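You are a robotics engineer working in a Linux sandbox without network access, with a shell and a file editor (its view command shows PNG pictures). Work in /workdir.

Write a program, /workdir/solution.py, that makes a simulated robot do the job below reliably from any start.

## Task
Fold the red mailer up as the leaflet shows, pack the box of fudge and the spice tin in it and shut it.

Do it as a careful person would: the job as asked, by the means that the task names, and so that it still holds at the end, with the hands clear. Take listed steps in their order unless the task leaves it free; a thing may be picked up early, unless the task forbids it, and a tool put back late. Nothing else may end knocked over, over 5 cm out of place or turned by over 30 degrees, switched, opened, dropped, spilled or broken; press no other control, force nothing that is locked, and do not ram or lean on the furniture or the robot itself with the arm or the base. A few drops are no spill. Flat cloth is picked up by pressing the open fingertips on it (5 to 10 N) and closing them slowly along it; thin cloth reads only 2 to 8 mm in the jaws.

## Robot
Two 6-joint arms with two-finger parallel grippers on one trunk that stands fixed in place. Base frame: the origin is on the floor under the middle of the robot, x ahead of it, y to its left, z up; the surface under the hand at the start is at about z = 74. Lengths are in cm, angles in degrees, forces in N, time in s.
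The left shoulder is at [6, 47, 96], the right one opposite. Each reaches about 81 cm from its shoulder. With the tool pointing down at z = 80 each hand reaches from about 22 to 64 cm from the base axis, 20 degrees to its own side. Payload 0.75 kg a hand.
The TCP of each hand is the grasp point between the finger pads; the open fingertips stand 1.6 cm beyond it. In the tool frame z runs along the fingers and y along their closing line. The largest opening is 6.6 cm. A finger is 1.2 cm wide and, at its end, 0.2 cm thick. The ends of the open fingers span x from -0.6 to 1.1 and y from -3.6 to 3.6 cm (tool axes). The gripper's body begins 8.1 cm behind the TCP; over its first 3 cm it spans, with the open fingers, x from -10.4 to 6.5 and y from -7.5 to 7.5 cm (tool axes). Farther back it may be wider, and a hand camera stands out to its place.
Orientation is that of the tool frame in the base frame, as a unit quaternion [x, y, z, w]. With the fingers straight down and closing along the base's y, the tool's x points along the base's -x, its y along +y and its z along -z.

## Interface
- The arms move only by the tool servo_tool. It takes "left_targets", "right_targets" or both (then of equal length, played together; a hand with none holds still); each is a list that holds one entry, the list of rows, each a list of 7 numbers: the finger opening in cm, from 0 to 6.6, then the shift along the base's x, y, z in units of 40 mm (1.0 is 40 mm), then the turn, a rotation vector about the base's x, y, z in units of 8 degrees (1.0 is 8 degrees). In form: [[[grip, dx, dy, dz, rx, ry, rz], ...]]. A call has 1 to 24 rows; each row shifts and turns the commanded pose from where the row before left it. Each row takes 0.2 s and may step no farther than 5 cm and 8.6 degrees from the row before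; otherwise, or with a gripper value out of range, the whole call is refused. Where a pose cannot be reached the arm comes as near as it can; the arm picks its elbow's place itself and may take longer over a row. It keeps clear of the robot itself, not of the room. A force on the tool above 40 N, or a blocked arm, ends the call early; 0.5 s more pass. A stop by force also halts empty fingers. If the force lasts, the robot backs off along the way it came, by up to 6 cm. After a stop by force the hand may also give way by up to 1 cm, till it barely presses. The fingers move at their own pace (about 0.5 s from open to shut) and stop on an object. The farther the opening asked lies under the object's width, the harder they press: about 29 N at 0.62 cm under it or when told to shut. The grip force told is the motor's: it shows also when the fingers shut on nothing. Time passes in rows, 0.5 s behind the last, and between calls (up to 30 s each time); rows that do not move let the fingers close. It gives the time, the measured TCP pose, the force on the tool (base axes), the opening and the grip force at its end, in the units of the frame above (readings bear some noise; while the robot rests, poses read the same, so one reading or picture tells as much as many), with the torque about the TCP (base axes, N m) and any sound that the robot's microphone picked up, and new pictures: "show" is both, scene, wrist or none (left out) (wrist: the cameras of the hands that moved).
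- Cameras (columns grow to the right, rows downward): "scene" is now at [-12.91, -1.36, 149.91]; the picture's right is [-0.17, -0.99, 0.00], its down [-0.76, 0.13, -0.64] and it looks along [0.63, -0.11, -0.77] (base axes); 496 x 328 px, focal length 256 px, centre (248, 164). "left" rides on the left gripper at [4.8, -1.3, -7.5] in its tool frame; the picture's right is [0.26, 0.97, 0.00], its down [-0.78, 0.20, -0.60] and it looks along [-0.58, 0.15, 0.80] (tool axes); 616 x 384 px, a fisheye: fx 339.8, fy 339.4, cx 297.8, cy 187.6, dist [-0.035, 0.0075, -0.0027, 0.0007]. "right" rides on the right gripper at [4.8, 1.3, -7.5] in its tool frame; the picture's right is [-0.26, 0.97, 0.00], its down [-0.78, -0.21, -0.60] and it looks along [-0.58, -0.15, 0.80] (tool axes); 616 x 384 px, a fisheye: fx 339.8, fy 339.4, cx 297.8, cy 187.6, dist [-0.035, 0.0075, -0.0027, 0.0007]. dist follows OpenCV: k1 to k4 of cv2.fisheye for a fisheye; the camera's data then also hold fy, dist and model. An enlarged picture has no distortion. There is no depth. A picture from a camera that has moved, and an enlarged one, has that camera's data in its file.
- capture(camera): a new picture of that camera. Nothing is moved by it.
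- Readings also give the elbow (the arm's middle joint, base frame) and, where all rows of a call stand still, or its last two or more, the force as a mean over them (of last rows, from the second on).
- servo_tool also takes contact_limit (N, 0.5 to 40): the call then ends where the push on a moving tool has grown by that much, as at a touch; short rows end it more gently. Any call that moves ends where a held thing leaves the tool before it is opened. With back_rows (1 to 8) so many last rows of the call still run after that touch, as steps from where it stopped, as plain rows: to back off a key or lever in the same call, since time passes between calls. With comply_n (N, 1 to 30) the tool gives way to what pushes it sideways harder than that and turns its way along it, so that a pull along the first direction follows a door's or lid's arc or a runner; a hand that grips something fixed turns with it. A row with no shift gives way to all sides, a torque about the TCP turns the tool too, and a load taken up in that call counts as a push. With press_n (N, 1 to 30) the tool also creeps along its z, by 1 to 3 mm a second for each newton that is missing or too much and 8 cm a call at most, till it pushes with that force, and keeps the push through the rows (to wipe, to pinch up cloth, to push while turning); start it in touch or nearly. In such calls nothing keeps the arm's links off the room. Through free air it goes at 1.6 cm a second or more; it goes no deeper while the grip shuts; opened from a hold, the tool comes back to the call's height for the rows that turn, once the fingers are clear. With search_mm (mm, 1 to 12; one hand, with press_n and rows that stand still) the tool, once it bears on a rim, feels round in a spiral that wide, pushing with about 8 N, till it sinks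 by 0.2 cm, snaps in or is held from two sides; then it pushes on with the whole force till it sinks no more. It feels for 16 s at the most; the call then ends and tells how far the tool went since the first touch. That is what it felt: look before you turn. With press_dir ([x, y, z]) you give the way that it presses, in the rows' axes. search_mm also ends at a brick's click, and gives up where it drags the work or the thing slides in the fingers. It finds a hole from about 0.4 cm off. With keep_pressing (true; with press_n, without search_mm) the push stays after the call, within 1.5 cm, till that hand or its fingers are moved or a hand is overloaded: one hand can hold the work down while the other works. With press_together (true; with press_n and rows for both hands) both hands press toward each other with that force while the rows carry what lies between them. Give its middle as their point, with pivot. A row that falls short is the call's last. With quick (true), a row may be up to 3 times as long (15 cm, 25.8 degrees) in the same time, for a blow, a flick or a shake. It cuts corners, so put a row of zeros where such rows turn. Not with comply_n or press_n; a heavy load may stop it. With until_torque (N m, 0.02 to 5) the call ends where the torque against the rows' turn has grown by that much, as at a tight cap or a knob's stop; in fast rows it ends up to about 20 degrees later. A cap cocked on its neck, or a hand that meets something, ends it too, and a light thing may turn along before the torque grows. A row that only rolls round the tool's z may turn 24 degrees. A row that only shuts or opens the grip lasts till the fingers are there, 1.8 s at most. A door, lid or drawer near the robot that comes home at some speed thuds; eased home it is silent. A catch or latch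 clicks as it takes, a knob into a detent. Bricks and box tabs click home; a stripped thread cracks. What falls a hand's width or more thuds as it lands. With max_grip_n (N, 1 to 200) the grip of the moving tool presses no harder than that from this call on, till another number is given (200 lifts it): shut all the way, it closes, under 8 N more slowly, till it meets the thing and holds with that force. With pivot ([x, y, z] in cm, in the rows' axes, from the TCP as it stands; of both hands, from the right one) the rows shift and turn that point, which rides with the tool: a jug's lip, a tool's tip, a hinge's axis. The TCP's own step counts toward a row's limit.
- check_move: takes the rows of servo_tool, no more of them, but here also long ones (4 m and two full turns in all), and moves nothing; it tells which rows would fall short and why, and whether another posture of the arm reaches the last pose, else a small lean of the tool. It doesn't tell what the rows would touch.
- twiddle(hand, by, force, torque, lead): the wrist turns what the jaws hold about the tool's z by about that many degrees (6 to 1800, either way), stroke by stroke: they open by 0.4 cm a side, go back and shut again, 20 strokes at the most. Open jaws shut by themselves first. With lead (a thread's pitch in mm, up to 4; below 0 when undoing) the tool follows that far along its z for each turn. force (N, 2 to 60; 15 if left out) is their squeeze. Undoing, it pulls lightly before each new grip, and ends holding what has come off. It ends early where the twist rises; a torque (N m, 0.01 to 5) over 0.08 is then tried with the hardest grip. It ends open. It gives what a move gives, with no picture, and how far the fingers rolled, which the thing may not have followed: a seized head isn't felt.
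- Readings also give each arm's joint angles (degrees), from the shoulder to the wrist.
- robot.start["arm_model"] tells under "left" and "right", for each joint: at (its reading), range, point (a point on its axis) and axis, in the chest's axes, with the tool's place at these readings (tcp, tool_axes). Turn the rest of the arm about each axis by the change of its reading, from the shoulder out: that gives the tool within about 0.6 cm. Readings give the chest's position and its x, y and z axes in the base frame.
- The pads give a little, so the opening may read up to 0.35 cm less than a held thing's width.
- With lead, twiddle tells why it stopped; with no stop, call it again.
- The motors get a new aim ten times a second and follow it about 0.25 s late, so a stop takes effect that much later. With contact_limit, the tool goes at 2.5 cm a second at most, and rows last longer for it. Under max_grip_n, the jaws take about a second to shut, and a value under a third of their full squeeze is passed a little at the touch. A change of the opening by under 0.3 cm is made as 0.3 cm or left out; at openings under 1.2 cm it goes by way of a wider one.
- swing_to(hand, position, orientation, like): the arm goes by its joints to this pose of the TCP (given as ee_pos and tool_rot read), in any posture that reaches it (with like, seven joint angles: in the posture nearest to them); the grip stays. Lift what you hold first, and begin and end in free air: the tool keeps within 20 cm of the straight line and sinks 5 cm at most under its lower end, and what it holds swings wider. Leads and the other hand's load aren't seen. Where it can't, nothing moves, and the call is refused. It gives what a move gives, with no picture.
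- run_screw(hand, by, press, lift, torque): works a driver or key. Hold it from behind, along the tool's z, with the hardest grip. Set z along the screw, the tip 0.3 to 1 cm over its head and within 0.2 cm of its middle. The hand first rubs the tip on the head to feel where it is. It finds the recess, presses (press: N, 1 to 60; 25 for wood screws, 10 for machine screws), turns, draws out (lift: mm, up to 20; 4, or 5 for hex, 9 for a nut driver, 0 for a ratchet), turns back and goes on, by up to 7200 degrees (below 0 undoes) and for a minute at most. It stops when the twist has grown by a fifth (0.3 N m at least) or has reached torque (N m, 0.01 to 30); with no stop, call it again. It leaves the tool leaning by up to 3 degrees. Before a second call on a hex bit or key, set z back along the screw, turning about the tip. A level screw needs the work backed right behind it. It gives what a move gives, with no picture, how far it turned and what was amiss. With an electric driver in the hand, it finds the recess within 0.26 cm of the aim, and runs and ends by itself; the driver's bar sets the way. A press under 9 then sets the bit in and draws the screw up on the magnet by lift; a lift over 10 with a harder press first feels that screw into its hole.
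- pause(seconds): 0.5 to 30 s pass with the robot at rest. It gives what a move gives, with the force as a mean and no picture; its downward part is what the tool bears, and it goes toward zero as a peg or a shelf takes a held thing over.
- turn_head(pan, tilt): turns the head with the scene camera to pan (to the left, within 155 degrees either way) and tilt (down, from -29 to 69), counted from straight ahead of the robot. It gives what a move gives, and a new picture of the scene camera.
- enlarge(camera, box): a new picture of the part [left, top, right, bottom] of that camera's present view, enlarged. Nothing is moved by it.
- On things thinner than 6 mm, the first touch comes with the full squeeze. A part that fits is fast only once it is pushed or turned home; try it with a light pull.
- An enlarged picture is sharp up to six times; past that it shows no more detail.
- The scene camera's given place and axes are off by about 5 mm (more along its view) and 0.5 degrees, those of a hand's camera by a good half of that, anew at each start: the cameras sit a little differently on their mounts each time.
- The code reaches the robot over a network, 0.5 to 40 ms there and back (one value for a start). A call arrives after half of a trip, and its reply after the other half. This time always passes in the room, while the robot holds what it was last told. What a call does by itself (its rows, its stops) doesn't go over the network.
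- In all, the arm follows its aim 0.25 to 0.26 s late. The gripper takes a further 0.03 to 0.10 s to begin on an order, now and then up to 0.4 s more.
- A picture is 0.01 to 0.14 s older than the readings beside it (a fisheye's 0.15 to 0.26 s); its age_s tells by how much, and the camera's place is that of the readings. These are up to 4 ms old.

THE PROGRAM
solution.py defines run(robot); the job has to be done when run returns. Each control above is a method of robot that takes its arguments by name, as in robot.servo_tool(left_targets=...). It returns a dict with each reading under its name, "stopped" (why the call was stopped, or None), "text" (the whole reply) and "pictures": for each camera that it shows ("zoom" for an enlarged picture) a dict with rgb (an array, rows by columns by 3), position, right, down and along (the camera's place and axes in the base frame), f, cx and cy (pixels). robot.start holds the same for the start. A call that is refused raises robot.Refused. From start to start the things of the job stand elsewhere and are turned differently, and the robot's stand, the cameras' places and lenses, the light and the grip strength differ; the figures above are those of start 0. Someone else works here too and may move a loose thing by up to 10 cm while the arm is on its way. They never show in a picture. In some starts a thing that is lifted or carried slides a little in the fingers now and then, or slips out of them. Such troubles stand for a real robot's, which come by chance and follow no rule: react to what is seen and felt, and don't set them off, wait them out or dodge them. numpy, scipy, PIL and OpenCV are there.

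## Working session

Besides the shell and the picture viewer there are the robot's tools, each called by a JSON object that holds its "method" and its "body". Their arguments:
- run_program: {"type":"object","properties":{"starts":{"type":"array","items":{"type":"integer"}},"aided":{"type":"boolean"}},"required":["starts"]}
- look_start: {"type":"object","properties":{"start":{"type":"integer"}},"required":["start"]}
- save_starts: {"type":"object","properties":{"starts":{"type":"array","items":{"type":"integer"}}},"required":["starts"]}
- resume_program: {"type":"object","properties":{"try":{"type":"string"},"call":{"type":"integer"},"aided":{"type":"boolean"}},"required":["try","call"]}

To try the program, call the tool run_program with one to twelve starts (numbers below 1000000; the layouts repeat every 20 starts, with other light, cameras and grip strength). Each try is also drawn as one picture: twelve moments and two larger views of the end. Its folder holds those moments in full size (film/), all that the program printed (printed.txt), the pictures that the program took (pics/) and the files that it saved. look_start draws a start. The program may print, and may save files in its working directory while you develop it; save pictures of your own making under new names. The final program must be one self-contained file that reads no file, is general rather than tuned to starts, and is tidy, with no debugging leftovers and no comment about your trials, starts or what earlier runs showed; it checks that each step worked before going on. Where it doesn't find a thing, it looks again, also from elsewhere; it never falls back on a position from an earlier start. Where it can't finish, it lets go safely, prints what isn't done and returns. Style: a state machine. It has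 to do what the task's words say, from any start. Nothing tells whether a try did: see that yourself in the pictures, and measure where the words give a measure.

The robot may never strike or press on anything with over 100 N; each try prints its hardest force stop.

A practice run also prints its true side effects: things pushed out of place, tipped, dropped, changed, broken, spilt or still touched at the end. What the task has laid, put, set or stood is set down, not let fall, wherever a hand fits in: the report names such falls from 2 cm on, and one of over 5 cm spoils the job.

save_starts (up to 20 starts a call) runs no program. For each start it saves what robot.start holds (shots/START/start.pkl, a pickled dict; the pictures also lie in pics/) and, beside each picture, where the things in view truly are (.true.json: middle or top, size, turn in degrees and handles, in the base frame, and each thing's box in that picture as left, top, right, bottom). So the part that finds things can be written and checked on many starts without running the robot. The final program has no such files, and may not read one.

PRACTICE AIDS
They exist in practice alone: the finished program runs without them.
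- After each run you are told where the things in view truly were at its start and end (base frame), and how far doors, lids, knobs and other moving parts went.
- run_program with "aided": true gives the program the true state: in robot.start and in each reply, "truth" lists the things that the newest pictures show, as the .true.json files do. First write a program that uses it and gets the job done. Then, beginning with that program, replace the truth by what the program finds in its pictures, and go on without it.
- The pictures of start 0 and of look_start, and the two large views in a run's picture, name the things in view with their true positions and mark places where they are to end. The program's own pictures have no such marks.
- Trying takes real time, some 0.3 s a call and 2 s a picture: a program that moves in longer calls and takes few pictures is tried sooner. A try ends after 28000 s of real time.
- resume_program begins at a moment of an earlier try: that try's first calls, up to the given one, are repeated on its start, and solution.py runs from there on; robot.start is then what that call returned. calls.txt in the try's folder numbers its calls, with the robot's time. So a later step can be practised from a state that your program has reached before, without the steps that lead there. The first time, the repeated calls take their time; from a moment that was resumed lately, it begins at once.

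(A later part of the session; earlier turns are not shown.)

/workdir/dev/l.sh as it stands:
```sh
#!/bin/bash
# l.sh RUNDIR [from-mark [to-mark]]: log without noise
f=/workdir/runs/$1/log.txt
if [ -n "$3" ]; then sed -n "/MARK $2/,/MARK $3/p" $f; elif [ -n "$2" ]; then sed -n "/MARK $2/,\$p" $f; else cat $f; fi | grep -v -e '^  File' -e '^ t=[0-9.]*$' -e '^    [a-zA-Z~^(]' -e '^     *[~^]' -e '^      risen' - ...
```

```bash
cd /workdir; W=250 dev/l.sh 050_start107 shut_lid | cut -c1-250 | head -50
```

```text
#### MARK shut_lid t 1060.5 call 634 wall 2874 cpu 23 (34.7 2.0 -84.7)
lid held t=1072.9 | l (39.67 7.40 12.99) F(2 -2 0) g0.17 | r (30.93 -21.86 19.94) F(2 1 -1) g6.05 || dge=(34.3, 6.6, 75.2, 4, 0) || tin=(34.9, -0.6, 75.2, 178, 0) || M=(34.4, 2.6, 74.1, -85, 0)
   look  34.78 2.15 -84.6 moved 0.08 0.19 0.1 n=[192]  ERR 0.38 -0.45 0.4  || M=(34.4, 2.6, 74.2, -85, 0)
wing pinched t=1089.5 | l (39.73 7.59 13.00) F(0 -1 -0) g0.21 | r (40.52 -2.30 12.88) F(3 2 -0) g0.53 || dge=(34.5, 6.9, 75.3, 3, 0) || tin=(35, -0.3, 75.3, 177, 0) || M=(34.5, 2.9, 74.2, -86, 0) | back 89.9 | wing R 172.0
lid left t=1092.8 | l (38.70 18.48 12.93) F(2 -1 -2) g3.99 || dge=(34.4, 6.9, 75.3, 3, 0) || tin=(34.9, -0.3, 75.3, 176, 0) || M=(34.4, 2.9, 74.2, -86, 0)
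   look  34.81 2.54 -86.3 moved 0.02 0.38 -1.7 n=[234]  ERR 0.41 -0.36 -0.3 
wing pinched t=1101.4 | l (40.15 7.80 13.06) F(4 -0 -2) g0.00 | r (40.03 -2.21 12.83) F(1 -1 1) g0.56 || dge=(32.9, 6.3, 75.3, 9, 0) || tin=(34, -0.7, 75.3, -180, 0) || M=(33.5, 2.5, 74.2, -81, 0) | wing L 9.6
Trouble at 'fold the wings and the flap in and shut the lid': the left hand missed the wing.
   at shut_lid > fold_wing > check_pinch
trouble t=1101.4
   look  34.66 2.57 -81.1 moved -0.15 0.03 5.2 n=[186]  ERR 0.46 -0.43 0.9 wing R 177/103.6 || dge=(33.6, 6.7, 75.2, 8, 0) || tin=(34.4, -0.2, 75.2, 177, 0) || M=(34.2, 3, 74.1, -82, 0) | wing L 8.1 | wing R 103.6
#### MARK shut_lid t 1120.8 call 660 wall 3032 cpu 24 (34.7 2.6 -81.1)
carried t=1136.6 | l (34.04 10.35 3.89) F(-2 4 -1) g0.88 | r (30.78 -21.89 19.78) F(1 1 -1) g2.10 || dge=(34.2, 5.7, 75.3, -1, 0) || tin=(34, -1.4, 75.3, 169, 0) || M=(34.3, 1.8, 74.2, -90, 0) | top L 81.5
   look  34.69 1.46 -90.1 moved 0.19 -0.54 -0.1 n=[240]  ERR 0.39 -0.34 -0.1  || dge=(34.2, 5.7, 75.2, -1, 0) || tin=(34, -1.4, 75.2, 169, 0) || M=(34.3, 1.8, 74.1, -90, 0)
wing pinched t=1165.7 | l (30.95 32.05 19.85) F(2 -1 -0) g2.97 | r (40.09 -3.40 12.80) F(4 2 -0) g0.35 || dge=(34.3, 7.4, 75.2, -1, 0) || tin=(34, 0.3, 75.2, 169, 0) || M=(34.5, 3.5, 74.1, -91, 0) | wing R 172.0
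Trouble at 'fold the wings and the flap in and shut the lid': the right hand missed the wing.
   at shut_lid > fold_wing > check_pinch
trouble t=1165.7
   look  35.15 3.32 -89.0 moved 0.46 1.87 1.1 n=[229]  ERR 0.35 -0.38 0.0 wing R 95/103.6 || dge=(34.5, 7.5, 75.2, 1, 0) || tin=(34.4, 0.4, 75.2, 170, 0) || M=(34.8, 3.7, 74.1, -89, 0) | wing R 103.6
#### MARK shut_lid t 1182.5 call 686 wall 3140 cpu 25 (35.1 3.3 -89.0)
wing pinched t=1197.9 | l (31.42 31.68 19.69) F(-0 0 0) g4.55 | r (40.56 -1.33 12.98) F(3 0 -2) g0.49 || dge=(34.4, 8.8, 75.3, 2, 0) || tin=(34.2, 1.8, 75.3, 170, 0) || M=(34.7, 5.1, 74.2, -89, 0) | wing R 172.0
   look  35.01 4.71 -88.6 moved -0.13 1.39 0.4 n=[202]  ERR 0.31 -0.39 0.4 
wing pinched t=1214.3 | l (40.32 9.77 12.78) F(4 1 -2) g0.00 | r (40.28 -1.25 13.05) F(-0 -0 -3) g0.49 || dge=(32.8, 8.1, 75.3, 8, 0) || tin=(33, 1.1, 75.3, 175, 0) || M=(33.6, 4.5, 74.2, -82, 0) | wing L 9.8
Trouble at 'fold the wings and the flap in and shut the lid': the left hand missed the wing.
   at shut_lid > fold_wing > check_pinch
trouble t=1214.3
   look  35.24 5.07 -86.6 moved 0.23 0.36 2.0 n=[235]  ERR 0.34 -0.43 0.4 wing R 168/103.6 || dge=(34.4, 9, 75.2, 4, 0) || tin=(33.7, 2.2, 75.2, 168, 0) || M=(34.9, 5.5, 74.1, -87, 0) | wing L 7.8 | wing R 103.6
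#### MARK shut_lid t 1234.1 call 707 wall 3266 cpu 26 (35.2 5.1 -86.6)
wing pinched t=1249.7 | l (31.19 31.71 20.13) F(1 -0 0) g1.61 | r (40.85 0.65 12.94) F(2 1 -2) g0.45 || dge=(34.2, 10.4, 75.3, 4, 0) || tin=(33.3, 3.6, 75.3, 168, 0) || M=(34.7, 6.9, 74.2, -87, 0) | wing R 172.0
   look  35.01 6.49 -86.5 moved -0.24 1.41 0.1 n=[205]  ERR 0.31 -0.41 0.5 
wing pinched t=1266.1 | l (40.13 11.81 12.84) F(5 0 -3) g0.00 | r (40.61 0.69 12.94) F(0 -1 -1) g0.49 || dge=(32.7, 9.6, 75.3, 10, 0) || tin=(32.4, 2.7, 75.3, 174, 0) || M=(33.6, 6.2, 74.2, -80, 0) | lid -0.7 | wing L 16.3
Trouble at 'fold the wings and the flap in and shut the lid': the left hand missed the wing.
   at shut_lid > fold_wing > check_pinch
trouble t=1266.1
   look  35.01 6.88 -83.8 moved 0.01 0.40 2.6 n=[203]  ERR 0.41 -0.42 0.2 wing R 170/103.6 || dge=(34, 10.6, 75.2, 6, 0) || tin=(32.8, 3.9, 75.2, 168, 0) || M=(34.6, 7.3, 74.1, -84, 0) | wing L 14.4 | wing R 103.6
Not done: fold the wings and the flap in and shut the lid, and all that follows.
END t 1284.6 calls 727 wall 3369
```

```bash
cd /workdir; sed -n 1,58p src/f_poses.py
```

```text
# --------------------------------------------------------------------------
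# Hand poses on the mailer m; level vectors and spots are in its own axes
# --------------------------------------------------------------------------
HAND_OF = {"L": "left", "R": "right"}
OTHER = {"left": "right", "right": "left", "L": "R", "R": "L"}

Fold = namedtuple("Fold", "name hinge out length camera lean opening force")
FRONT_WALL = Fold("front", (3.5, -5.4), (0, -1), 6.5, (-1, 0), (8, -9), OPEN, 12.5)
FRONT_EDGE = FRONT_WALL._replace(lean=(1, -11))
BACK_EARS = {side: Fold("back ear " + side, (s * 8.48, 7.2), (s, 0), 4.97, (0, -1), (13 * s, 0), 3.2, 8) for side, s in SIDES.items()}
SIDE_WALLS = {side: Fold("inner " + side, (s * 15.33, -0.5), (s, 0), 6.95, (0, 1), (9 * s, -3), 4.6, 10) for side, s in SIDES.items()}

Pin = namedtuple("Pin", "hand spot lean roll")
FRONT_PINS = Pin("left", (2.5, 3.3), (-20, 20), 270), Pin("left", (-4.0, 3.3), (-20, 20), 270)
EAR_PINS = {"R": Pin("left", (-4.0, 2.0), (-18, 0), 345), "L": Pin("right", (4.0, 2.0), (18, 0), 195)}

FRONT_CREASE, EAR_CREASE, FRONT_REST, BACK_HALFWAY, FLAP_ANGLE = 149.0, 162.0, 86.0, 37.0, 114.0
WIDE = 5.9
FIRST_PINCHES = {"L": ((1.8, 3.2), 18), "R": ((1.8, 3.2), 5)}
SECOND_PINCH = (3.2, 3.1), 30

SWEEP = ((4.0, -2.8, 1.5), (4.0, -0.8, 2.0), (3.9, 0.8, 3.6), (3.2, 2.2, 5.0), (1.8, 3.3, 5.0), (0.2, 3.6, 5.0),
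         (-1.4, 3.1, 5.0), (-2.4, 2.2, 3.6), (-2.9, 1.2, 2.0), (-2.9, 0.3, SHUT))
EAR_SWEEP = ((4.0, -2.1, SHUT), (4.0, -0.4, 1.2), (3.9, 0.8, 2.2), (3.2, 2.2, 3.6), (1.8, 3.3, 4.7), (0.2, 3.6, 5.0),
             (-1.4, 3.1, 4.5), (-2.4, 2.2, 3.5), (-2.9, 1.2, 2.0), (-2.9, 0.3, SHUT))
LEAVING = (*SWEEP[8:3:-1], (7.0, 3.0, 5.0))
FLAP_SWEEP = ((4.8, -2.8, 1.5), (4.8, -0.8, 2.0), (4.8, 1.4, 4.0), (4.5, 3.3, 6.0), (3.4, 4.7, OPEN), (1.8, 5.1, OPEN), (0.0, 4.8, 6.2))
FLAP_SPOT, TUCKED = 0.5, 67

PAD = TIP - [0.0, 0.0, 0.65]
PITCH = 13.0
PACKED = {FUDGE: (-3.3, 0.45, 9.0), TIN: (3.5, 0.4, -9.0)}


def toward_shoulder(hand, point):
    return unit((SHOULDER[hand] - point) * [1, 1, 0])


def frame(m, lean, closing, camera):
    return hand_frame(*(m.axes @ [*vector, 0.0] for vector in (lean, closing, camera)))


def carried(pose, m, place):
    """A pose that rides with the mailer from m to another place."""
    turn = place.axes @ m.axes.T
    return place.at(0, 0) + turn @ (pose[0] - m.at(0, 0)), turn @ pose[1], pose[2]


def pinning(m, pin):
    """Shut fingertips on the base."""
    return tips_at(m.at(*pin.spot, CARD), frame(m, pin.lean, (-sind(pin.roll), cosd(pin.roll)), (cosd(pin.roll), sind(pin.roll))))


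def finger_at(m, fold, angle, gap=0.0, depth=0.0):
    """The outer finger bears on a panel that stands at an angle.
```

```bash
cd /workdir; W=300 dev/l.sh 050_start111 shut_lid | sed -e 's/|| dge=([^)]*)//' -e 's/|| tin=([^)]*)//' | cut -c1-220 | head -44
```

```text
#### MARK shut_lid t 954.3 call 578 wall 2677 cpu 21 (39.5 -0.4 -92.2)
carried t=970.7 | l (36.26 8.57 3.93) F(4 -4 -0) g0.84 | r (30.94 -21.84 19.94) F(0 0 -0) g6.09   || M=(36.8, 0.4, 74.2, -90, 0)
   look  36.77 0.48 -90.4 moved 0.27 0.48 -0.4 n=[254]  ERR -0.03 0.08 -0.4    || M=(36.8, 0.4, 74.1, -90, 0)
lid held t=997.0 | l (42.21 5.32 12.94) F(0 0 -0) g0.19 | r (30.97 -21.84 20.13) F(1 -0 0) g6.09   || M=(36.6, 0.4, 74.2, -90, 0) | back 90.0
   look  36.61 0.50 -90.4 moved -0.17 0.01 -0.1 n=[220]  ERR 0.01 0.10 -0.4 
wing pinched t=1013.6 | l (42.32 5.28 13.24) F(0 1 -3) g0.19 | r (41.84 -4.51 12.66) F(4 1 0) g0.65   || M=(36.8, 0.5, 74.3, -92, 2) | lid -1.2 | wing R 172.0
lid left t=1017.0 | l (41.96 16.09 12.82) F(4 -1 -3) g3.99 | r (41.72 -4.49 12.63) F(2 1 0) g0.63   || M=(36.7, 0.6, 74.3, -92, 2)
   look  36.68 0.76 -92.7 moved 0.07 0.27 -2.3 n=[209]  ERR -0.02 0.16 -0.7 
wing pinched t=1025.5 | l (42.19 5.46 12.79) F(2 1 -0) g0.50   || M=(36.6, 0.5, 74.3, -93, 1) | wing L 172.0
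lid left t=1029.1 | l (42.12 15.13 12.77) F(2 -2 -2) g5.00 | r (41.63 -4.52 12.72) F(1 0 0) g0.63   || M=(36.6, 0.6, 74.4, -93, 2) | wing L 91.6
   look  36.69 0.81 -93.4 moved 0.01 0.05 -0.7 n=[179]  ERR 0.09 0.21 -0.4 
flap t=1048.8 | l (40.49 -0.19 15.97) F(4 -5 4) g3.40 | r (41.74 -4.66 12.78) F(0 -0 -0) g0.63   || M=(36.7, 0.2, 74.4, -94, 2) | flap 122.6 | lid 0.5
   wedge lag (0.01 -0.26 0.15)
lid left t=1052.4 | l (40.32 -0.24 15.99) F(3 -4 1) g3.44 | r (40.70 -14.13 12.82) F(2 2 -3) g5.00   || M=(37, 0.6, 74.1, -96, 0) | flap 114.4 | lid 2.2 | wing R 103.5
   look  37.05 0.76 -96.4 moved 0.36 -0.05 -2.9 n=[193]  ERR 0.05 0.16 -0.4 
wall top held t=1061.7 | r (34.71 -7.43 7.20) F(-5 -7 20) g0.59   || M=(37.1, 0.7, 74.1, -96, 0) | flap 112.3 | inner R 86.0 | lid 3.1 | outer R 90.5 | top R 94.0
   lead (-0.48 0.32 -1.15)
lowering t=1067.5 | l (35.65 0.03 11.65) F(3 1 14) g4.03 | r (34.77 -7.51 7.12) F(-6 -9 15) g0.29   || M=(37.4, 0.7, 74.1, -97, 0) | flap 113.9 | lid 43.6
   lead (-0.48 0.32 -1.15)
lowering t=1069.3 | l (35.50 -0.07 10.57) F(1 1 15) g4.47  | lid 50.9 | wing R 113.4
   lead (-0.48 0.32 -1.15)
lowering t=1071.2 | l (35.19 -0.04 8.46) F(-6 8 14) g5.31  | back 88.3 | flap 106.0 | lid 68.6 | outer R 89.7 | top R 94.9
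   lead (0.39 0.81 -1.11)
lowering t=1080.5 | l (35.34 0.33 10.76) F(-4 -3 4) g3.76 | r (34.99 -7.36 7.16) F(-3 -5 17) g0.40   || M=(37.7, 0.9, 74.1, -97, 0) | flap 108.4 | lid 62.3
   lead (0.39 0.81 -1.11)
lowering t=1082.7 | l (35.62 0.64 9.58) F(-2 -0 5) g4.41 | flap 112.8
   lead (0.39 0.81 -1.11)
lowering t=1084.6 | l (36.05 0.57 8.57) F(-7 8 10) g5.14 | flap 115.4 | lid 66.2
   lead (0.04 0.65 -1.10)
lowering t=1092.6 | l (35.52 0.07 10.97) F(-2 -5 6) g3.70   || M=(37.7, 0.9, 74.1, -98, 0) | flap 110.6 | lid 54.5 | wing R 107.8
   lead (0.04 0.65 -1.10)
lowering t=1094.8 | l (35.57 0.29 10.08) F(-2 -1 8) g4.16  | flap 111.7 | lid 58.6
   lead (0.04 0.65 -1.10)
lowering t=1096.8 | l (35.85 0.32 8.71) F(-6 6 9) g5.14 | lid 65.7
Trouble at 'fold the wings and the flap in and shut the lid': something keeps the lid from going down.
   at shut_lid > lower_lid > tuck_flap
trouble t=1099.3 | l (36.05 0.05 12.38) F(-5 4 2) g3.57 | flap 108.9 | lid 47.7 | wing R 104.7
   poor fit [141] (0.37)
   poor fit [141] (0.37)
   look  39.00 2.06 81.5 moved 1.95 1.30 177.9 n=[158]  ERR -0.10 0.06 179.5 flap 119/65.4, wing L 94/91.3, wing R 102/103.2   || M=(39.1, 2, 74.1, -98, 0) | flap 65.4 | inner R 84.7 | lid 38.2 | wing R 103.2
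#### MARK shut_lid t 1118.4 call 657 wall 3153 cpu 25 (39.0 2.1 81.5)
Trouble at 'fold the wings and the flap in and shut the lid': cannot reach the box to move it.
   at shut_lid > bring > move_box
trouble t=1118.4 | l (30.96 31.74 20.49) F(2 -2 -0) g5.17 | r (30.92 -21.77 19.76) F(1 2 -0) g2.02
```

```bash
cd /workdir; W=300 dev/l.sh 050_start105 shut_lid | sed -e 's/|| dge=([^)]*)//' -e 's/|| tin=([^)]*)//' | cut -c1-220 | head -64
```

```text
#### MARK shut_lid t 1007.0 call 614 wall 2763 cpu 24 (36.5 -0.5 -84.0)
carried t=1022.7 | l (35.09 8.37 3.83) F(3 -4 0) g0.84 | r (30.87 -21.86 19.98) F(1 -0 1) g6.10   || M=(35.9, -0.9, 74.2, -90, 0) | inner L 98.3
   look  35.53 -0.84 -90.1 moved 0.03 -0.84 -0.1 n=[267]  ERR -0.37 -0.04 -0.1    || M=(35.9, -0.8, 74.1, -90, 0)
carried t=1052.9 | l (34.93 8.36 3.88) F(2 -5 -0) g0.84 | r (30.87 -21.92 20.21) F(0 1 -0) g6.10   || M=(35.7, -0.9, 74.2, -90, 0)
   look  35.28 -0.86 -90.5 moved -0.22 -0.86 -0.5 n=[267]  ERR -0.42 0.04 -0.5   || M=(35.7, -0.9, 74.1, -90, 0)
carried t=1082.2 | r (30.87 -21.92 20.34) F(1 0 -0) g6.10   || M=(35.8, -0.9, 74.2, -90, 0) | top L 82.6
   look  35.36 -0.83 -90.2 moved -0.14 -0.83 -0.2 n=[266]  ERR -0.44 -0.03 -0.2  || M=(35.8, -0.8, 74.1, -90, 0)
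carried t=1111.4 | l (34.89 8.59 3.70) F(3 -5 -0) g0.84   || M=(35.8, -0.6, 74.2, -90, 0) | inner L 97.6
   look  35.38 -0.60 -90.1 moved -0.12 -0.60 -0.1 n=[262]  ERR -0.42 0.00 -0.1    || M=(35.8, -0.6, 74.1, -90, 0)
lid held t=1137.7 | l (40.79 4.24 12.88) F(-2 2 1) g0.19  || M=(35.8, -0.7, 74.1, -90, 0) | inner L 96.5
   look  35.41 -0.66 -90.0 moved 0.03 -0.07 0.1 n=[227]  ERR -0.39 0.04 -0.0 
wing pinched t=1154.2 | l (40.90 4.16 12.89) F(-2 2 3) g0.19 | r (40.64 -5.65 12.90) F(2 -0 -0) g0.57   || M=(35.9, -0.7, 74.2, -90, 0) | back 90.0 | wing R 172.0
lid left t=1157.6 | l (40.78 15.00 12.55) F(3 -1 -3) g3.97   || M=(35.8, -0.6, 74.2, -91, 0)
   look  35.45 -0.56 -91.4 moved 0.04 0.10 -1.3 n=[244]  ERR -0.35 0.04 -0.4 
wing pinched t=1166.1 | l (40.86 4.22 12.84) F(4 -1 0) g0.68 | r (40.53 -5.60 12.99) F(2 -1 0) g0.57   || M=(36, -0.5, 74.2, -92, 0) | wing L 172.0
lid left t=1169.7 | l (40.70 14.02 12.59) F(4 -1 -2) g4.97   || M=(36, -0.5, 74.2, -93, 1) | wing L 91.6
   look  35.61 -0.44 -92.2 moved 0.16 0.12 -0.9 n=[216]  ERR -0.39 0.06 0.8 
Trouble at 'fold the wings and the flap in and shut the lid': a way is out of the left hand's reach.
   at shut_lid > fold_flap > line > follow
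trouble t=1178.5 | l (44.88 7.75 22.47) F(-4 4 -2) g1.49 | r (40.45 -5.57 13.11) F(-0 -1 -2) g0.57  || M=(36, -0.4, 74.3, -93, 1) | lid -0.7
   look  36.13 -0.80 -92.0 moved 0.53 -0.36 0.2 n=[240]  ERR -0.37 0.00 -0.0 wing L 96/91.5, wing R 171/103.6   || M=(36.5, -0.8, 74.1, -92, 0) | wing R 103.6
#### MARK shut_lid t 1195.1 call 692 wall 3137 cpu 28 (36.1 -0.8 -92.0)
carried t=1210.5 | l (35.15 8.35 4.00) F(3 -4 -0) g0.84 | r (31.23 -21.61 20.08) F(1 1 -1) g2.16   || M=(36.2, -0.9, 74.2, -90, 0) | inner L 97.4 | lid 0.1 | wing L 90.6
   look  35.80 -0.84 -89.7 moved 0.30 -0.84 0.3 n=[233]  ERR -0.40 0.06 0.3    || M=(36.2, -0.9, 74.1, -90, 0)
carried t=1239.8 | l (35.09 8.52 3.81) F(2 -5 0) g0.84 | r (31.29 -21.63 20.36) F(2 1 -1) g2.16   || M=(36, -0.7, 74.2, -90, 0)
   look  35.60 -0.70 -90.0 moved 0.10 -0.70 -0.0 n=[227]  ERR -0.40 0.00 -0.0    || M=(36, -0.7, 74.1, -90, 0) | wing L 83.2
carried t=1268.8 | l (34.95 8.35 4.02) F(2 -6 1) g0.84 | r (31.27 -21.63 20.52) F(-1 1 -0) g2.16   || M=(36, -0.9, 74.1, -90, 0) | inner L 96.8 | top L 83.6 | wing L 90.4
   look  35.60 -0.84 -89.6 moved 0.10 -0.84 0.4 n=[222]  ERR -0.40 0.06 0.4   | wing L 81.2
      >> stopped in row 5 (left hand): the force on the tool passed its limit at 46 N (the readings are from after the stop); the commanded pose is now the measured one
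Trouble at 'fold the wings and the flap in and shut the lid': stopped in row 5 (left hand): the force on the tool passed its limit at 46 N (the readings are from after the stop); the commanded pose is now the measured on
   at shut_lid > bring > move_box > come_down > follow
trouble t=1295.2 | l (35.35 6.99 6.47) F(-1 2 5) g3.05   || M=(36.2, -1.1, 74.1, -90, 0) | back ear L 90.7 | inner L 95.8 | wing L 85.8
   look  35.83 -0.97 -90.6 moved 0.23 -0.13 -1.0 n=[226]  ERR -0.37 0.03 0.4 wing L 87/85.8, wing R 174/103.0   || M=(36.2, -1, 74.1, -91, 0)
#### MARK shut_lid t 1312.0 call 741 wall 3316 cpu 30 (35.8 -1.0 -90.6)
carried t=1327.5 | l (35.02 8.32 3.80) F(3 -4 0) g0.84 | r (31.14 -21.86 19.29) F(0 -1 -0) g3.75   || M=(35.9, -0.9, 74.2, -90, 0) | back ear L 89.5 | inner L 96.6 | wing L 90.5 | wing R 102.9
   look  35.55 -0.89 -90.0 moved 0.05 -0.89 -0.0 n=[220]  ERR -0.35 0.01 -0.0  || M=(35.9, -0.9, 74.1, -90, 0)
carried t=1357.0 | l (34.96 8.42 3.89) F(2 -4 -0) g0.84   || M=(36, -0.8, 74.1, -90, 0) | top L 84.3
   look  35.58 -0.75 -89.6 moved 0.08 -0.75 0.4 n=[227]  ERR -0.42 0.05 0.4   | wing L 83.3
carried t=1386.0 | l (34.90 8.54 3.79) F(2 -4 1) g0.84 | r (31.10 -21.87 19.11) F(-0 -0 -0) g3.75   || M=(35.7, -0.7, 74.1, -90, 0) | inner L 95.7 | wing L 90.9
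   look  35.36 -0.64 -89.9 moved -0.14 -0.64 0.1 n=[211]  ERR -0.34 0.06 0.1  | wing L 75.6
wing pinched t=1415.0 | l (30.58 31.78 19.85) F(2 -1 -0) g3.05 | r (40.58 -5.43 12.94) F(4 1 -1) g0.46   || M=(35.8, 0.8, 74.1, -91, 0) | wing R 172.0
   look  35.39 0.83 -90.5 moved 0.03 1.46 -0.6 n=[225]  ERR -0.41 0.03 0.5 
flap t=1428.8 | l (39.37 0.02 15.96) F(4 -4 3) g3.46 | r (40.47 -5.54 12.94) F(1 0 -3) g0.38   || M=(36.1, 1, 74.2, -93, 0) | flap 109.1 | inner L 94.6 | lid 1.1
   wedge lag (0.14 -0.26 0.14)
lid left t=1432.5 | l (39.25 0.06 15.92) F(3 -3 1) g3.48 | r (40.07 -13.82 12.84) F(2 1 -2) g5.00   || M=(36.3, 1, 74.1, -92, 0) | flap 107.0 | lid 3.2 | wing R 103.5
   look  35.87 1.07 -91.9 moved 0.48 0.24 -1.4 n=[167]  ERR -0.43 0.07 0.1 
wall top held t=1442.1 | l (39.18 0.08 16.02) F(2 -1 2) g3.48 | r (34.17 -7.14 7.23) F(-4 -7 18) g0.65   || M=(36.5, 1.2, 74.1, -92, 0) | back ear R 91.1 | flap 103.9 | lid 4.6 | outer R 90.5
      >> stopped in row 3 (left hand): the force on the tool passed its limit at 45 N (the readings are from after the stop); the commanded pose is now the measured one
Trouble at 'fold the wings and the flap in and shut the lid': stopped in row 3 (left hand): the force on the tool passed its limit at 45 N (the readings are from after the stop); the commanded pose is now the measured on
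   at shut_lid > lower_lid > tuck_flap > insist > follow
trouble t=1447.5 | l (36.18 0.16 13.90) F(-1 3 -2) g4.13   || M=(36.3, 1.3, 74.2, -91, 0) | back 91.2 | flap 115.0 | inner L 85.1 | lid 20.5 | top L 95.2
   poor fit [43] (0.56)
   look  37.92 7.61 -95.5 moved 2.05 6.54 -3.7 n=[174]  ERR -0.28 0.11 -0.5 flap 128/65.5, wing L 81/75.2, wing R 72/103.2   || M=(38.2, 7.5, 74.1, -95, 0) | flap 65.5 | lid 8.1 | outer R 89.7
#### MARK shut_lid t 1464.3 call 811 wall 3578 cpu 33 (37.9 7.6 -95.5)
lid held t=1476.6 | l (43.75 11.94 12.93) F(-3 1 1) g0.24 | r (30.93 -21.81 20.11) F(1 2 -1) g2.24   || M=(38.3, 4.3, 74.2, -93, 1) | back 89.5 | back ear R 89.5 | lid 1.4 | top L 93.8 | wing L 172.0
   poor fit [88] (0.20)
   look  38.02 4.31 -93.5 moved 0.10 -3.30 2.0 n=[190]  ERR -0.28 0.01 -0.5 
wing pinched t=1492.5 | r (42.92 -0.91 12.87) F(2 2 -1) g0.62   || M=(38.3, 4.2, 74.2, -94, 0) | wing R 172.0
lid left t=1496.5 | l (44.31 19.57 12.62) F(3 -1 -3) g4.05   || M=(38.5, 4.4, 74.2, -96, 0) | wing L 103.4
   look  38.15 4.38 -96.4 moved 0.13 0.07 -2.9 n=[213]  ERR -0.35 -0.02 -0.4 
flap t=1515.8 | l (41.92 3.32 15.86) F(4 -4 3) g3.43 | r (42.80 -0.92 12.97) F(1 0 -0) g0.57   || M=(38.7, 4.4, 74.2, -97, 0) | flap 111.3 | front 89.7
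   wedge lag (0.01 -0.12 0.04)
lid left t=1519.4 | l (41.77 3.29 15.75) F(4 -4 2) g3.48 | r (41.30 -10.75 12.68) F(3 1 -2) g5.00   || M=(39.2, 4.4, 74.1, -96, 0) | flap 107.3 | lid 6.1 | wing R 103.5
   look  38.81 4.43 -97.0 moved 0.66 0.05 -0.6 n=[162]  ERR -0.39 0.03 -1.0 
```

```bash
cd /workdir; sed -n 1,52p src/c_model.py | cut -c1-190; cat dev/aid2.py | cut -c1-200 | head -70
```

```text
# --------------------------------------------------------------------------
# The mailer: panels of the blank in its own axes (u across, v toward the lid)
# --------------------------------------------------------------------------
CARD = 0.28
SIDES = {"L": -1.0, "R": 1.0}
FAR_AWAY = np.array([999.0, 0.0, 0.0])


def build_panels():
    """name: (parent, point on the crease, crease axis, outline)."""

    def both(half):
        return half + [(-u, v) for u, v in half[::-1]]

    panels = {
        "base": (None, None, None, both([(8.83, -5.4), (8.83, 5.4)])),
        "front": ("base", (0, -5.4), (-1, 0), both([(0.4, -10.85), (0.85, -11.2), (1.1, -11.9), (8.48, -11.9), (8.48, -5.4)])),
        "back": ("base", (0, 5.4), (1, 0), both([(8.48, 5.4), (8.48, 11.9)])),
        "lid": ("back", (0, 11.9), (1, 0), both([(7.75, 11.9), (7.75, 22.38)])),
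        "flap": ("lid", (0, 22.38), (1, 0),
                 both([(7.25, 22.38), (7.25, 26.1), (7.05, 27.0), (6.6, 27.65), (5.95, 28.1), (5.1, 28.28)])),
    }
    ear = [(8.48, 5.75), (13.1, 5.75), (13.45, 6.1), (13.45, 10.1), (11.0, 11.55), (8.48, 11.65)]
    wing = [(7.75, 12.2), (8.6, 12.35), (9.7, 12.85), (11.0, 13.85), (12.2, 15.1), (13.3, 16.55), (13.3, 19.8), (7.75, 21.75)]
    for side, s in SIDES.items():
        for name, parent, outline in (
            ("back ear", "back", ear),
            ("front ear", "front", [(u, -v) for u, v in ear]),
            ("outer", "base", [(8.83, -5.52), (15.33, -5.52), (15.33, 5.52), (8.83, 5.52)]),
            ("top", "outer " + side, [(15.33, -5.12), (16.02, -5.12), (16.02, 5.12), (15.33, 5.12)]),
            ("inner", "top " + side, [(16.02, -5.12), (22.28, -4.85), (22.28, 4.85), (16.02, 5.12)]),
            ("wing", "lid", wing),
        ):
            panels[f"{name} {side}"] = (parent, (s * outline[0][0], 0), (0, -s), [(s * u, v) for u, v in outline])
    return panels


PANELS = build_panels()


def outline_edges(outline):
    """(start, end, outward normal) of each edge of an outline."""
    outline = np.array(outline, float)
    turn = np.sign(cv2.contourArea(outline.astype("f4"), True))
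    return [(a, b, turn * unit([b[1] - a[1], a[0] - b[0]])) for a, b in zip(outline, np.roll(outline, -1, 0))]


def edge_samples(step=0.45):
    """Panel number, place and outward normal of points along all panels' edges, the tabs left out."""
    rows = [(k, *(a + (b - a) * f), 0.0, *normal, 0.0)
            for k, panel in enumerate(PANELS.values()) for a, b, normal in outline_edges(panel[3])

_report=report
def report(r,tag=''):
    T=truth(r)
    for n in ('box of fudge','spice tin'):
        if n in T:
            M=(*T[n]['centre'],T[n].get('yaw'),T[n].get('tilt'))
            if SEEN.get(n)!=M: tag+=f' || {n[-3:]}={M}'; SEEN[n]=M
    _report(r,tag)
def _note(self,tag):
    o=say(self.rig,tag)
    if tag in globals().get('PICTURES',()) or globals().get('PICTURES')=='all': self.eyes.zoom(self.mailer.at(0,4,3),17)
    report(self.rig.reply,o)
_look=Moves.look
def _look2(self,*hands,**k):
    old=self.mailer
    try: _look(self,*hands,**k)
    finally:
        m=self.mailer; sh,cnt,mis=getattr(self.eyes,'last',([],[],0)); T=truth(self.rig.reply); M=T.get('red mailer')
        o=f"   look {''.join(h[0] for h in hands)} {m.x:.2f} {m.y:.2f} {m.yaw:.1f} moved {m.x-old.x:.2f} {m.y-old.y:.2f} {m.yaw-old.yaw:.1f} n={cnt} mis={mis:.2f} "+' '.join(f1(s[:3],2) for s in sh[1:
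        if M: o+=f" ERR {m.x-M['centre'][0]:.2f} {m.y-M['centre'][1]:.2f} {wrap(m.yaw-M['yaw']):.1f}"
        o+=' '+', '.join(f"{n} {m.angles[n]:.0f}/{T.get(n,{}).get('now','?')}" for n in k.get('loose') or {})
        report(self.rig.reply,o)
Moves.note=_note; Moves.look=_look2
CALLS=[0]
class _P(pickle.Pickler):
    def persistent_id(self,o):
        if o is FUDGE: return 'FUDGE'
        if o is TIN: return 'TIN'
        if o is ROBOT: return 'ROBOT'
        if isinstance(o,type) and globals().get(o.__name__) is o: return o.__name__
class _U(pickle.Unpickler):
    def persistent_load(self,pid): return globals()[pid]
def mark(J,tag):
    rig=J.rig; rig.call('pause',seconds=0.5); t=rig.reply['t']; m=J.mailer
    print('#### MARK',tag,'t',t,'call',CALLS[0],'wall',round(time.time()-T0),'cpu',round(time.process_time()),m and f1([m.x,m.y,m.yaw]),flush=True); rig.reply=None
    with open(f'/workdir/dev/state/{NUM}_{t:.1f}.pkl','wb') as f: _P(f).dump((J,tag,CALLS[0]))
import time, glob, functools
T0=time.time()
def _marked(f):
    @functools.wraps(f)
    def g(self):
        if self.room and not globals().pop('RESUMED',0): mark(self,f.__name__)
        return f(self)
    return g
STATES=[n for n,f in vars(Job).items() if callable(f) and f.__doc__ and f.__doc__[0].islower()]
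for _n in STATES: setattr(Job,_n,_marked(getattr(Job,_n)))
def run(robot):
    global ROBOT,RESUMED
    ROBOT=robot; t=robot.start['t']
    if t==0: J=Job(Rig(robot))
    else:
        f=min(glob.glob(f'/workdir/dev/state/{NUM}_*.pkl'),key=lambda f: abs(float(f.split('_')[-1][:-4])-t)); print('resuming',f,t)
        J,tag,CALLS[0]=_U(open(f,'rb')).load(); J.rig.reply=robot.start; RESUMED=1
        for a in J.rig.arms.values(): a.read(robot.start)
        if 'on_resume' in globals(): on_resume(J)
        first=J.survey
        def again():
            del J.survey
            return getattr(J,tag)
        J.survey=again
    J.run(); print('END t',J.rig.time,'calls',CALLS[0],'wall',round(time.time()-T0))
_call=Rig.call
def _logged(self,tool,**a):
    r=_call(self,tool,**a); CALLS[0]+=1
    odd=[l for l in r.get('text','').split('\n') if l.strip() and not any(l.startswith(k) for k in ('t:','left_','right_','chest','head','left joints','right joints','picture','stops so far')) and 'it
    if odd or globals().get('VERBOSE'):
        hs=[h for h in HANDS if h+'_targets' in a]
        print(f"   [{tool} t={r.get('t')} rows={len(a[hs[0]+'_targets'][0]) if hs else 0}]",*[f"{h[0]} tips={self[h].tips} F={self[h].force} g={self[h].width}" for h in hs],*['\n      >> '+l[:400] for
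    return r
```

View /workdir/runs/050_start111/film.png

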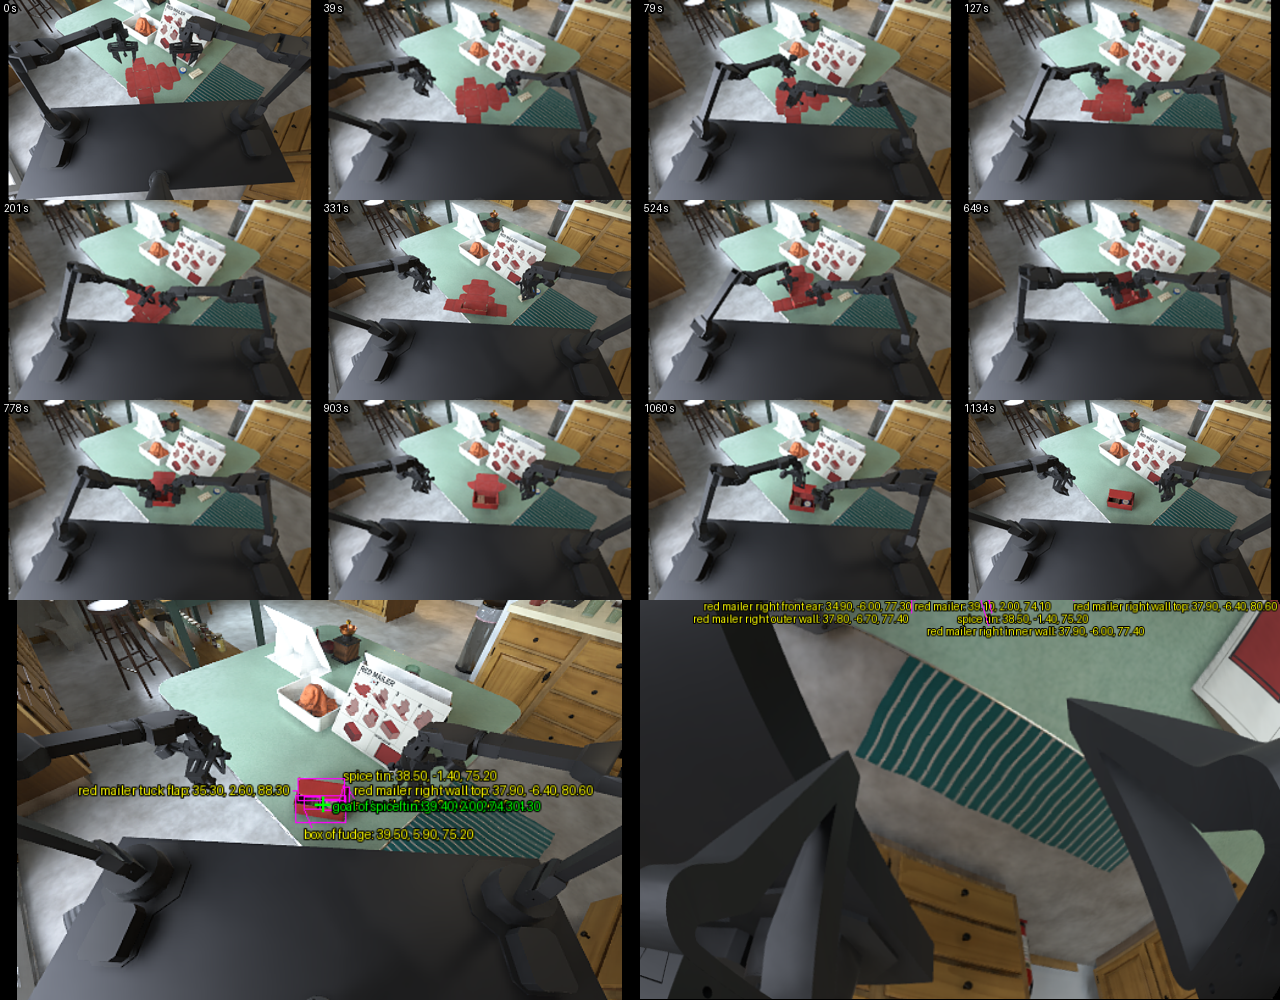

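```bash
cd /workdir; for s in 106 112 114 117 110 104 100; do echo "== $s"; W=400 dev/l.sh 050_start$s shut_lid | grep -e "^wall top" -e "^lowering" -e "lead" -e "^shutting" | sed -e 's/|| dge=([^)]*)//' -e 's/|| tin=([^)]*)//' -e 's/t=[0-9.]*//' | tr '\n' '~' | sed -e 's/   lead \(([^)]*)\)~/\1/g' | tr '~' '\n' | cut -c1-200; done;  W=400 dev/l.sh 050_start105 shut_lid | tail -32 | head -18| sed -e 's/|| dge=([^)]*)//' -e 's/|| tin=([^)]*)//' | cut -c1-200
```

```text
== 106
wall top held  | l (39.44 7.78 16.06) F(1 -1 1) g3.46 | r (34.23 0.24 6.46) F(-4 -5 16) g0.71   || M=(36.8, 8.6, 74.1, -94, 0) | back ear R 90.2 | flap 110.4 | front ear R 90.1 | inner R 90.8 | lid 3.
(0.10 0.39 -0.33)lowering  | l (34.30 7.96 10.80) F(-3 -1 5) g3.88   || M=(36.9, 8.7, 74.1, -94, 0) | back 90.5 | flap 112.3 | inner R 86.7 | lid 51.2 | top R 93.6
(0.10 0.39 -0.33)lowering  | l (34.27 8.10 9.56) F(-1 -1 6) g4.36 | r (34.30 0.32 6.40) F(-2 -3 16) g0.74 || M=(37, 8.7, 74.1, -94, 0) | flap 113.9 | lid 58.5
(0.10 0.39 -0.33)lowering  | l (34.35 8.03 7.93) F(-5 4 6) g5.47   | flap 109.6 | lid 69.8
shutting  | l (33.13 8.06 8.38) F(-0 2 2) g6.60 | back 91.2 | flap 103.5 | lid 70.9
shutting  | l (31.92 8.09 7.46) F(-0 1 4) g6.60 | flap 91.6 | lid 88.0
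== 112
wall top held  | l (38.64 -0.04 15.84) F(2 -1 0) g3.46 | r (33.89 -7.68 7.04) F(-1 -7 17) g0.54 || M=(35, 1, 74.1, -91, 0) | flap 115.6 | outer R 90.4 | wing R 115.1
(0.39 0.78 -0.02)lowering  | l (33.45 0.59 10.91) F(-1 -3 0) g3.97   || M=(35.1, 1, 74.1, -91, 0) | back ear R 90.9 | flap 111.3 | lid 52.6 | wing R 103.3
(-0.19 0.33 -0.10)lowering  | l (33.36 0.53 9.47) F(-1 5 3) g4.48 | flap 111.9 | lid 61.7
(-0.08 0.40 -0.09)lowering  | l (33.18 0.38 7.90) F(-0 -4 2) g5.54 | flap 101.3 | lid 74.4
shutting  | l (31.92 0.18 8.49) F(-1 3 2) g6.59 | back 90.9 | flap 102.0
shutting  | l (30.72 0.10 7.63) F(-1 3 3) g6.59 | flap 90.9 | lid 88.7
== 114
wall top held  | l (39.17 0.70 16.35) F(1 -1 2) g3.42 | r (33.78 -6.67 6.98) F(-4 -6 18) g0.61   || M=(36, 1.9, 74.1, -92, 0) | back ear R 90.1 | flap 100.6 | lid 3.4 | outer R 90.4
(0.07 0.60 -0.73)lowering  | l (33.91 0.99 10.93) F(0 -7 3) g3.94 | back 91.2 | flap 110.8 | lid 47.4
(0.40 0.51 -0.26)lowering  | l (33.75 1.19 9.45) F(-4 -0 0) g4.47 | lid 57.2
(-0.18 0.22 -0.35)lowering  | l (33.99 1.29 7.90) F(3 -2 1) g5.30 || M=(36, 1.9, 74.1, -93, 0) | back ear R 90.7 | flap 113.1 | lid 66.2
shutting  | l (32.81 1.17 8.40) F(-1 4 3) g6.60 || M=(36, 1.9, 74.1, -92, 0) | flap 104.9 | lid 67.3
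shutting  | l (31.55 1.18 7.49) F(-0 4 4) g6.60 | flap 94.6 | lid 84.8
== 117
wall top held  | l (40.56 7.81 16.21) F(1 1 2) g3.46 | r (36.14 0.18 6.83) F(-3 -7 18) g0.64   || M=(37.9, 8.2, 74.1, -89, 0) | back ear R 91.1 | flap 105.3 | lid 4.5 | outer R 90.5
(0.26 0.85 -0.66)lowering  | l (35.56 7.97 10.83) F(0 -6 2) g3.87 | r (36.20 0.33 6.84) F(-2 -3 15) g0.58   || M=(38, 8.4, 74.1, -89, 0) | back 91.1 | flap 112.6 | front ear R 90.6 | lid 49.8
(-0.09 0.31 -0.43)lowering  | l (35.48 8.05 9.36) F(-4 7 4) g4.38 | flap 113.6 | lid 59.4
(0.20 0.37 0.07)lowering  | l (35.48 7.86 7.80) F(-3 1 -0) g5.57  | back 90.0 | flap 105.1 | lid 72.4
shutting  | l (34.11 7.62 8.52) F(-1 3 1) g6.59 | flap 102.7 | lid 71.2
shutting  | l (32.97 7.59 7.79) F(-1 3 3) g6.59 | flap 94.7 | lid 84.7
== 110
wall top held  | r (35.87 3.99 6.82) F(1 -6 16) g0.58   | flap 110.9 | lid 2.6 | outer R 90.4
(0.18 0.76 -0.39)lowering  | l (34.75 12.04 10.86) F(-1 -4 2) g4.18   || M=(36.6, 12.8, 74.1, -88, 0) | back 90.9 | back ear R 90.8 | flap 113.9 | lid 48.3
(-0.03 0.14 -0.05)lowering  | l (34.56 12.16 9.34) F(-4 6 5) g4.42 | r (35.83 4.10 6.83) F(0 -5 17) g0.54 | back 90.0 | lid 60.5
(0.43 0.53 -0.00)lowering  | l (34.55 11.88 7.96) F(-1 -4 1) g5.26  || M=(36.6, 12.9, 74.1, -88, 0) | back 89.3 | flap 107.9 | front ear R 90.2 | lid 71.9
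shutting  | l (33.21 11.68 8.48) F(0 1 3) g6.59 | back 90.7 | flap 103.5 | lid 70.4
shutting  | l (32.07 11.65 7.56) F(-0 3 4) g6.59 | flap 92.9 | lid 86.7
== 104
wall top held  | r (33.27 -6.06 7.21) F(-3 -8 18) g0.58   || M=(35.3, 1.7, 74.1, -93, 0) | back ear R 91.1 | flap 110.6 | lid 2.8 | outer R 90.5
(-0.15 0.72 -0.38)lowering  | l (33.28 1.67 10.92) F(2 -7 2) g3.88 | r (33.33 -5.92 7.20) F(-2 -3 14) g0.52   || M=(35.4, 1.9, 74.1, -93, 0) | back 91.2 | flap 113.1 | lid 50.8
(0.23 0.63 -0.28)lowering  | l (33.06 1.77 9.46) F(-6 4 5) g4.42   | back 90.4 | flap 110.0 | lid 61.7
(0.23 0.63 -0.28)lowering  | l (33.34 1.78 7.98) F(-4 -0 6) g5.58  || M=(35.4, 2, 74.1, -94, 0) | back 88.9 | flap 105.0 | lid 72.6
shutting  | l (32.09 1.62 8.41) F(1 3 2) g6.60 | back 91.0 | flap 102.7
shutting  | l (30.94 1.68 7.34) F(-1 3 3) g6.60 | flap 89.1 | lid 90.6
== 100
wall top held  | l (38.07 -0.93 16.13) F(1 -2 1) g3.46 | r (33.10 -8.74 6.71) F(-5 -8 17) g0.59  | back ear R 90.1 | flap 105.5
(0.24 0.55 -0.52)lowering  | l (32.89 -0.90 10.94) F(-2 -4 1) g4.16 | r (33.18 -8.62 6.69) F(-4 -3 15) g0.51   || M=(34.9, 0.2, 74.1, -90, 0) | back 91.0 | flap 110.8 | lid 47.4
(0.27 0.43 -0.05)lowering  | l (32.82 -0.73 9.44) F(-1 -0 0) g4.45   || M=(34.9, 0.3, 74.1, -90, 0) | flap 113.3 | lid 58.0
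(0.22 0.36 -0.31)lowering  | l (33.10 -0.87 8.01) F(-4 5 6) g5.28 || M=(34.9, 0.3, 74.1, -91, 0) | back 90.3 | flap 114.5 | lid 66.9
shutting  | l (31.90 -0.75 8.33) F(1 3 4) g6.59  || M=(34.9, 0.3, 74.1, -90, 0) | back 91.2 | flap 104.6 | lid 68.2
shutting  | l (30.64 -0.85 7.45) F(1 3 4) g6.59 | flap 93.4 | lid 86.1
   at press_home
trouble t=1593.0
   look  38.99 4.74 -96.7 moved 0.00 0.00 -0.0 n=[234]  ERR -0.31 0.04 -0.7 lid 88/81.4
#### MARK press_home t 1599.2 call 879 wall 3915 cpu 36 (39.0 4.7 -96.7)
   look  38.99 4.74 -96.7 moved -0.00 -0.00 0.0 n=[232]  ERR -0.31 0.04 -0.7 
pressed t=1625.5 | l (35.64 4.78 7.80) F(-0 5 14) g0.00 | r (31.20 -21.46 19.75) F(-0 -1 0) g2.27   || M=(39.4, 4.6, 74.1, -96, 0) | back 89.1 | flap 95.1 | lid 83.4
   look  39.02 4.63 -96.7 moved 0.03 -0.11 0.1 n=[213]  ERR -0.38 0.03 -0.7  | flap 96.6 | lid 81.9
lid seen 82 0.86 t=1631.4 | l (30.90 31.75 19.86) F(3 -2 -1) g0.00
Trouble at 'press the lid home': the lid did not stay down.
   at press_home
trouble t=1631.4
   look  39.01 4.62 -96.6 moved -0.00 -0.00 0.0 n=[212]  ERR -0.39 0.02 -0.6 lid 85/81.9
#### MARK press_home t 1637.6 call 899 wall 3993 cpu 37 (39.0 4.6 -96.6)
   look  39.01 4.62 -96.7 moved -0.00 -0.00 -0.0 n=[210]  ERR -0.39 0.02 -0.7 
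pressed t=1664.0 | l (35.68 4.74 7.81) F(-0 3 13) g0.00 | r (31.04 -22.08 20.02) F(1 2 -0) g3.89   || M=(39.4, 4.5, 74.1, -96, 0) | flap 95.0 | lid 83.4
   look  39.04 4.51 -96.6 moved 0.03 -0.11 0.0 n=[200]  ERR -0.36 0.01 -0.6  | flap 96.3 | lid 82.1
lid seen 82 0.85 t=1669.9 | l (31.23 31.78 19.98) F(2 -1 -1) g0.00
Trouble at 'press the lid home': the lid did not stay down.
```

```bash
cd /workdir; cat dev/off.py | head -40; sed -n 1,200p dev/fake.py | grep -n "def \|^for\|^if" | head -30; ls dev/state | grep -e ^105_ -e ^107_ -e ^111_ | tr '\n' ' '
```

```text
# offline helper: the sources on a nominal robot
import glob,pickle,itertools,sys,json
exec(''.join(open(f).read() for f in sorted(glob.glob('/workdir/src/[a-y]_*.py'))))
np.set_printoptions(precision=2,suppress=True,linewidth=200)
def f1(v,n=1): return '('+' '.join(f'{x:.{n}f}' for x in np.atleast_1d(v))+')'
class R0: start=pickle.load(open('/workdir/shots/0/start.pkl','rb'))
rig=Rig(R0); rig0=Rig(R0)
import PIL.Image
def load_pic(path):
    d=json.load(open(path+'.json')); d['rgb']=np.array(PIL.Image.open(path+'.png').convert('RGB')); return d
def hand_cam(path,hand,gains=1.0):
    "camera with the arm's calibration applied; the tool pose is got back from the picture's camera pose"
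    pic=smoothed(load_pic(path),gains); ref=in_axes(smoothed(R0.start['pictures'][hand]),*rig0[hand].read_pose)
    A=lambda c: np.column_stack([c[k] for k in ('right','down','along')])
    R=A(pic)@A(ref).T; p=pic['position']-R@ref['position']; q=inverse(hand,p,R); rig[hand].q=q
    return rig[hand].camera(pic,q)
def show_fit(c,item,doubt,out='/tmp/m.png',zoom=1.6):
    global find_edges
    fe=find_edges; last={}
    def spy(cam,*a):
        r=fe(cam,*a); last['r']=r; last['c']=cam; print(len(r[0]),'of',len(a[0]),end='; '); return r
    find_edges=spy; f=fit_item(c,item,doubt); find_edges=fe
    im=cv2.resize(np.clip(last['c']['image'],0,255).astype(np.uint8)[...,::-1].copy(),None,fx=zoom,fy=zoom)
    for it,col in ((item,(255,0,0)),(f,(0,255,255))):
        if it:
            for x in project(c,it.p+it.silhouette(c['position'])[0]@it.R.T): cv2.circle(im,tuple(((x+.5)*zoom).astype(int).tolist()),1,col,-1)
    for x in last['r'][1]: cv2.circle(im,tuple(((x+.5)*zoom).astype(int).tolist()),2,(0,0,255),-1)
    cv2.imwrite(out,im); print(f and (f.p,f.yaw)); return f
def load_state(n,t=None):
    "the Job as pickled at a mark"
    global rig
    class U(pickle.Unpickler):
        def persistent_load(s,pid): return None if pid=='ROBOT' else globals()[pid]
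    fs=sorted(glob.glob(f'/workdir/dev/state/{n}_*.pkl'),key=lambda f: abs(float(f.split('_')[-1][:-4])-(t or 0)))
    J=U(open(fs[0],'rb')).load()[0]; rig=J.rig; return J
6:    def __init__(s,start):
10:    def reset(s): s.mingap=9; s.minplat=9; s.minroom=9; s.minjoint=99; s.near={}; s.hi=[]; s.edge=0
11:    def reply(s):
14:    def servo_tool(s,left_targets=None,right_targets=None,**kw):
39:    def pause(s,seconds): s.t+=seconds; return s.reply()
43:def print(*a,**k):
45:def fnote(self,tag=''):
55:def flift(self,hand,fold,last,force):
59:def flook(self,*a,**k): global LOOKS; LOOKS+=1+len(a)
66:def fsearch(self,wanted):
74:def frec(self):
87:for n in eval(sys.argv[1]):
105_1007.0.pkl 105_1195.1.pkl 105_1312.0.pkl 105_138.8.pkl 105_1464.3.pkl 105_1563.2.pkl 105_1599.2.pkl 105_1637.6.pkl 105_1676.0.pkl 105_192.8.pkl 105_25.4.pkl 105_356.9.pkl 105_413.4.pkl 105_544.3.pkl 105_728.1.pkl 105_871.0.pkl 107_1060.5.pkl 107_1120.8.pkl 107_1182.5.pkl 107_1234.1.pkl 107_223.7.pkl 107_28.7.pkl 107_384.8.pkl 107_441.1.pkl 107_568.4.pkl 107_792.9.pkl 107_927.9.pkl 111_1118.4.pkl 111_1124.1.pkl 111_1129.8.pkl 111_24.4.pkl 111_274.4.pkl 111_331.4.pkl 111_472.3.pkl 111_661.3.pkl 111_72.6.pkl 111_824.2.pkl 111_954.3.pkl 
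```

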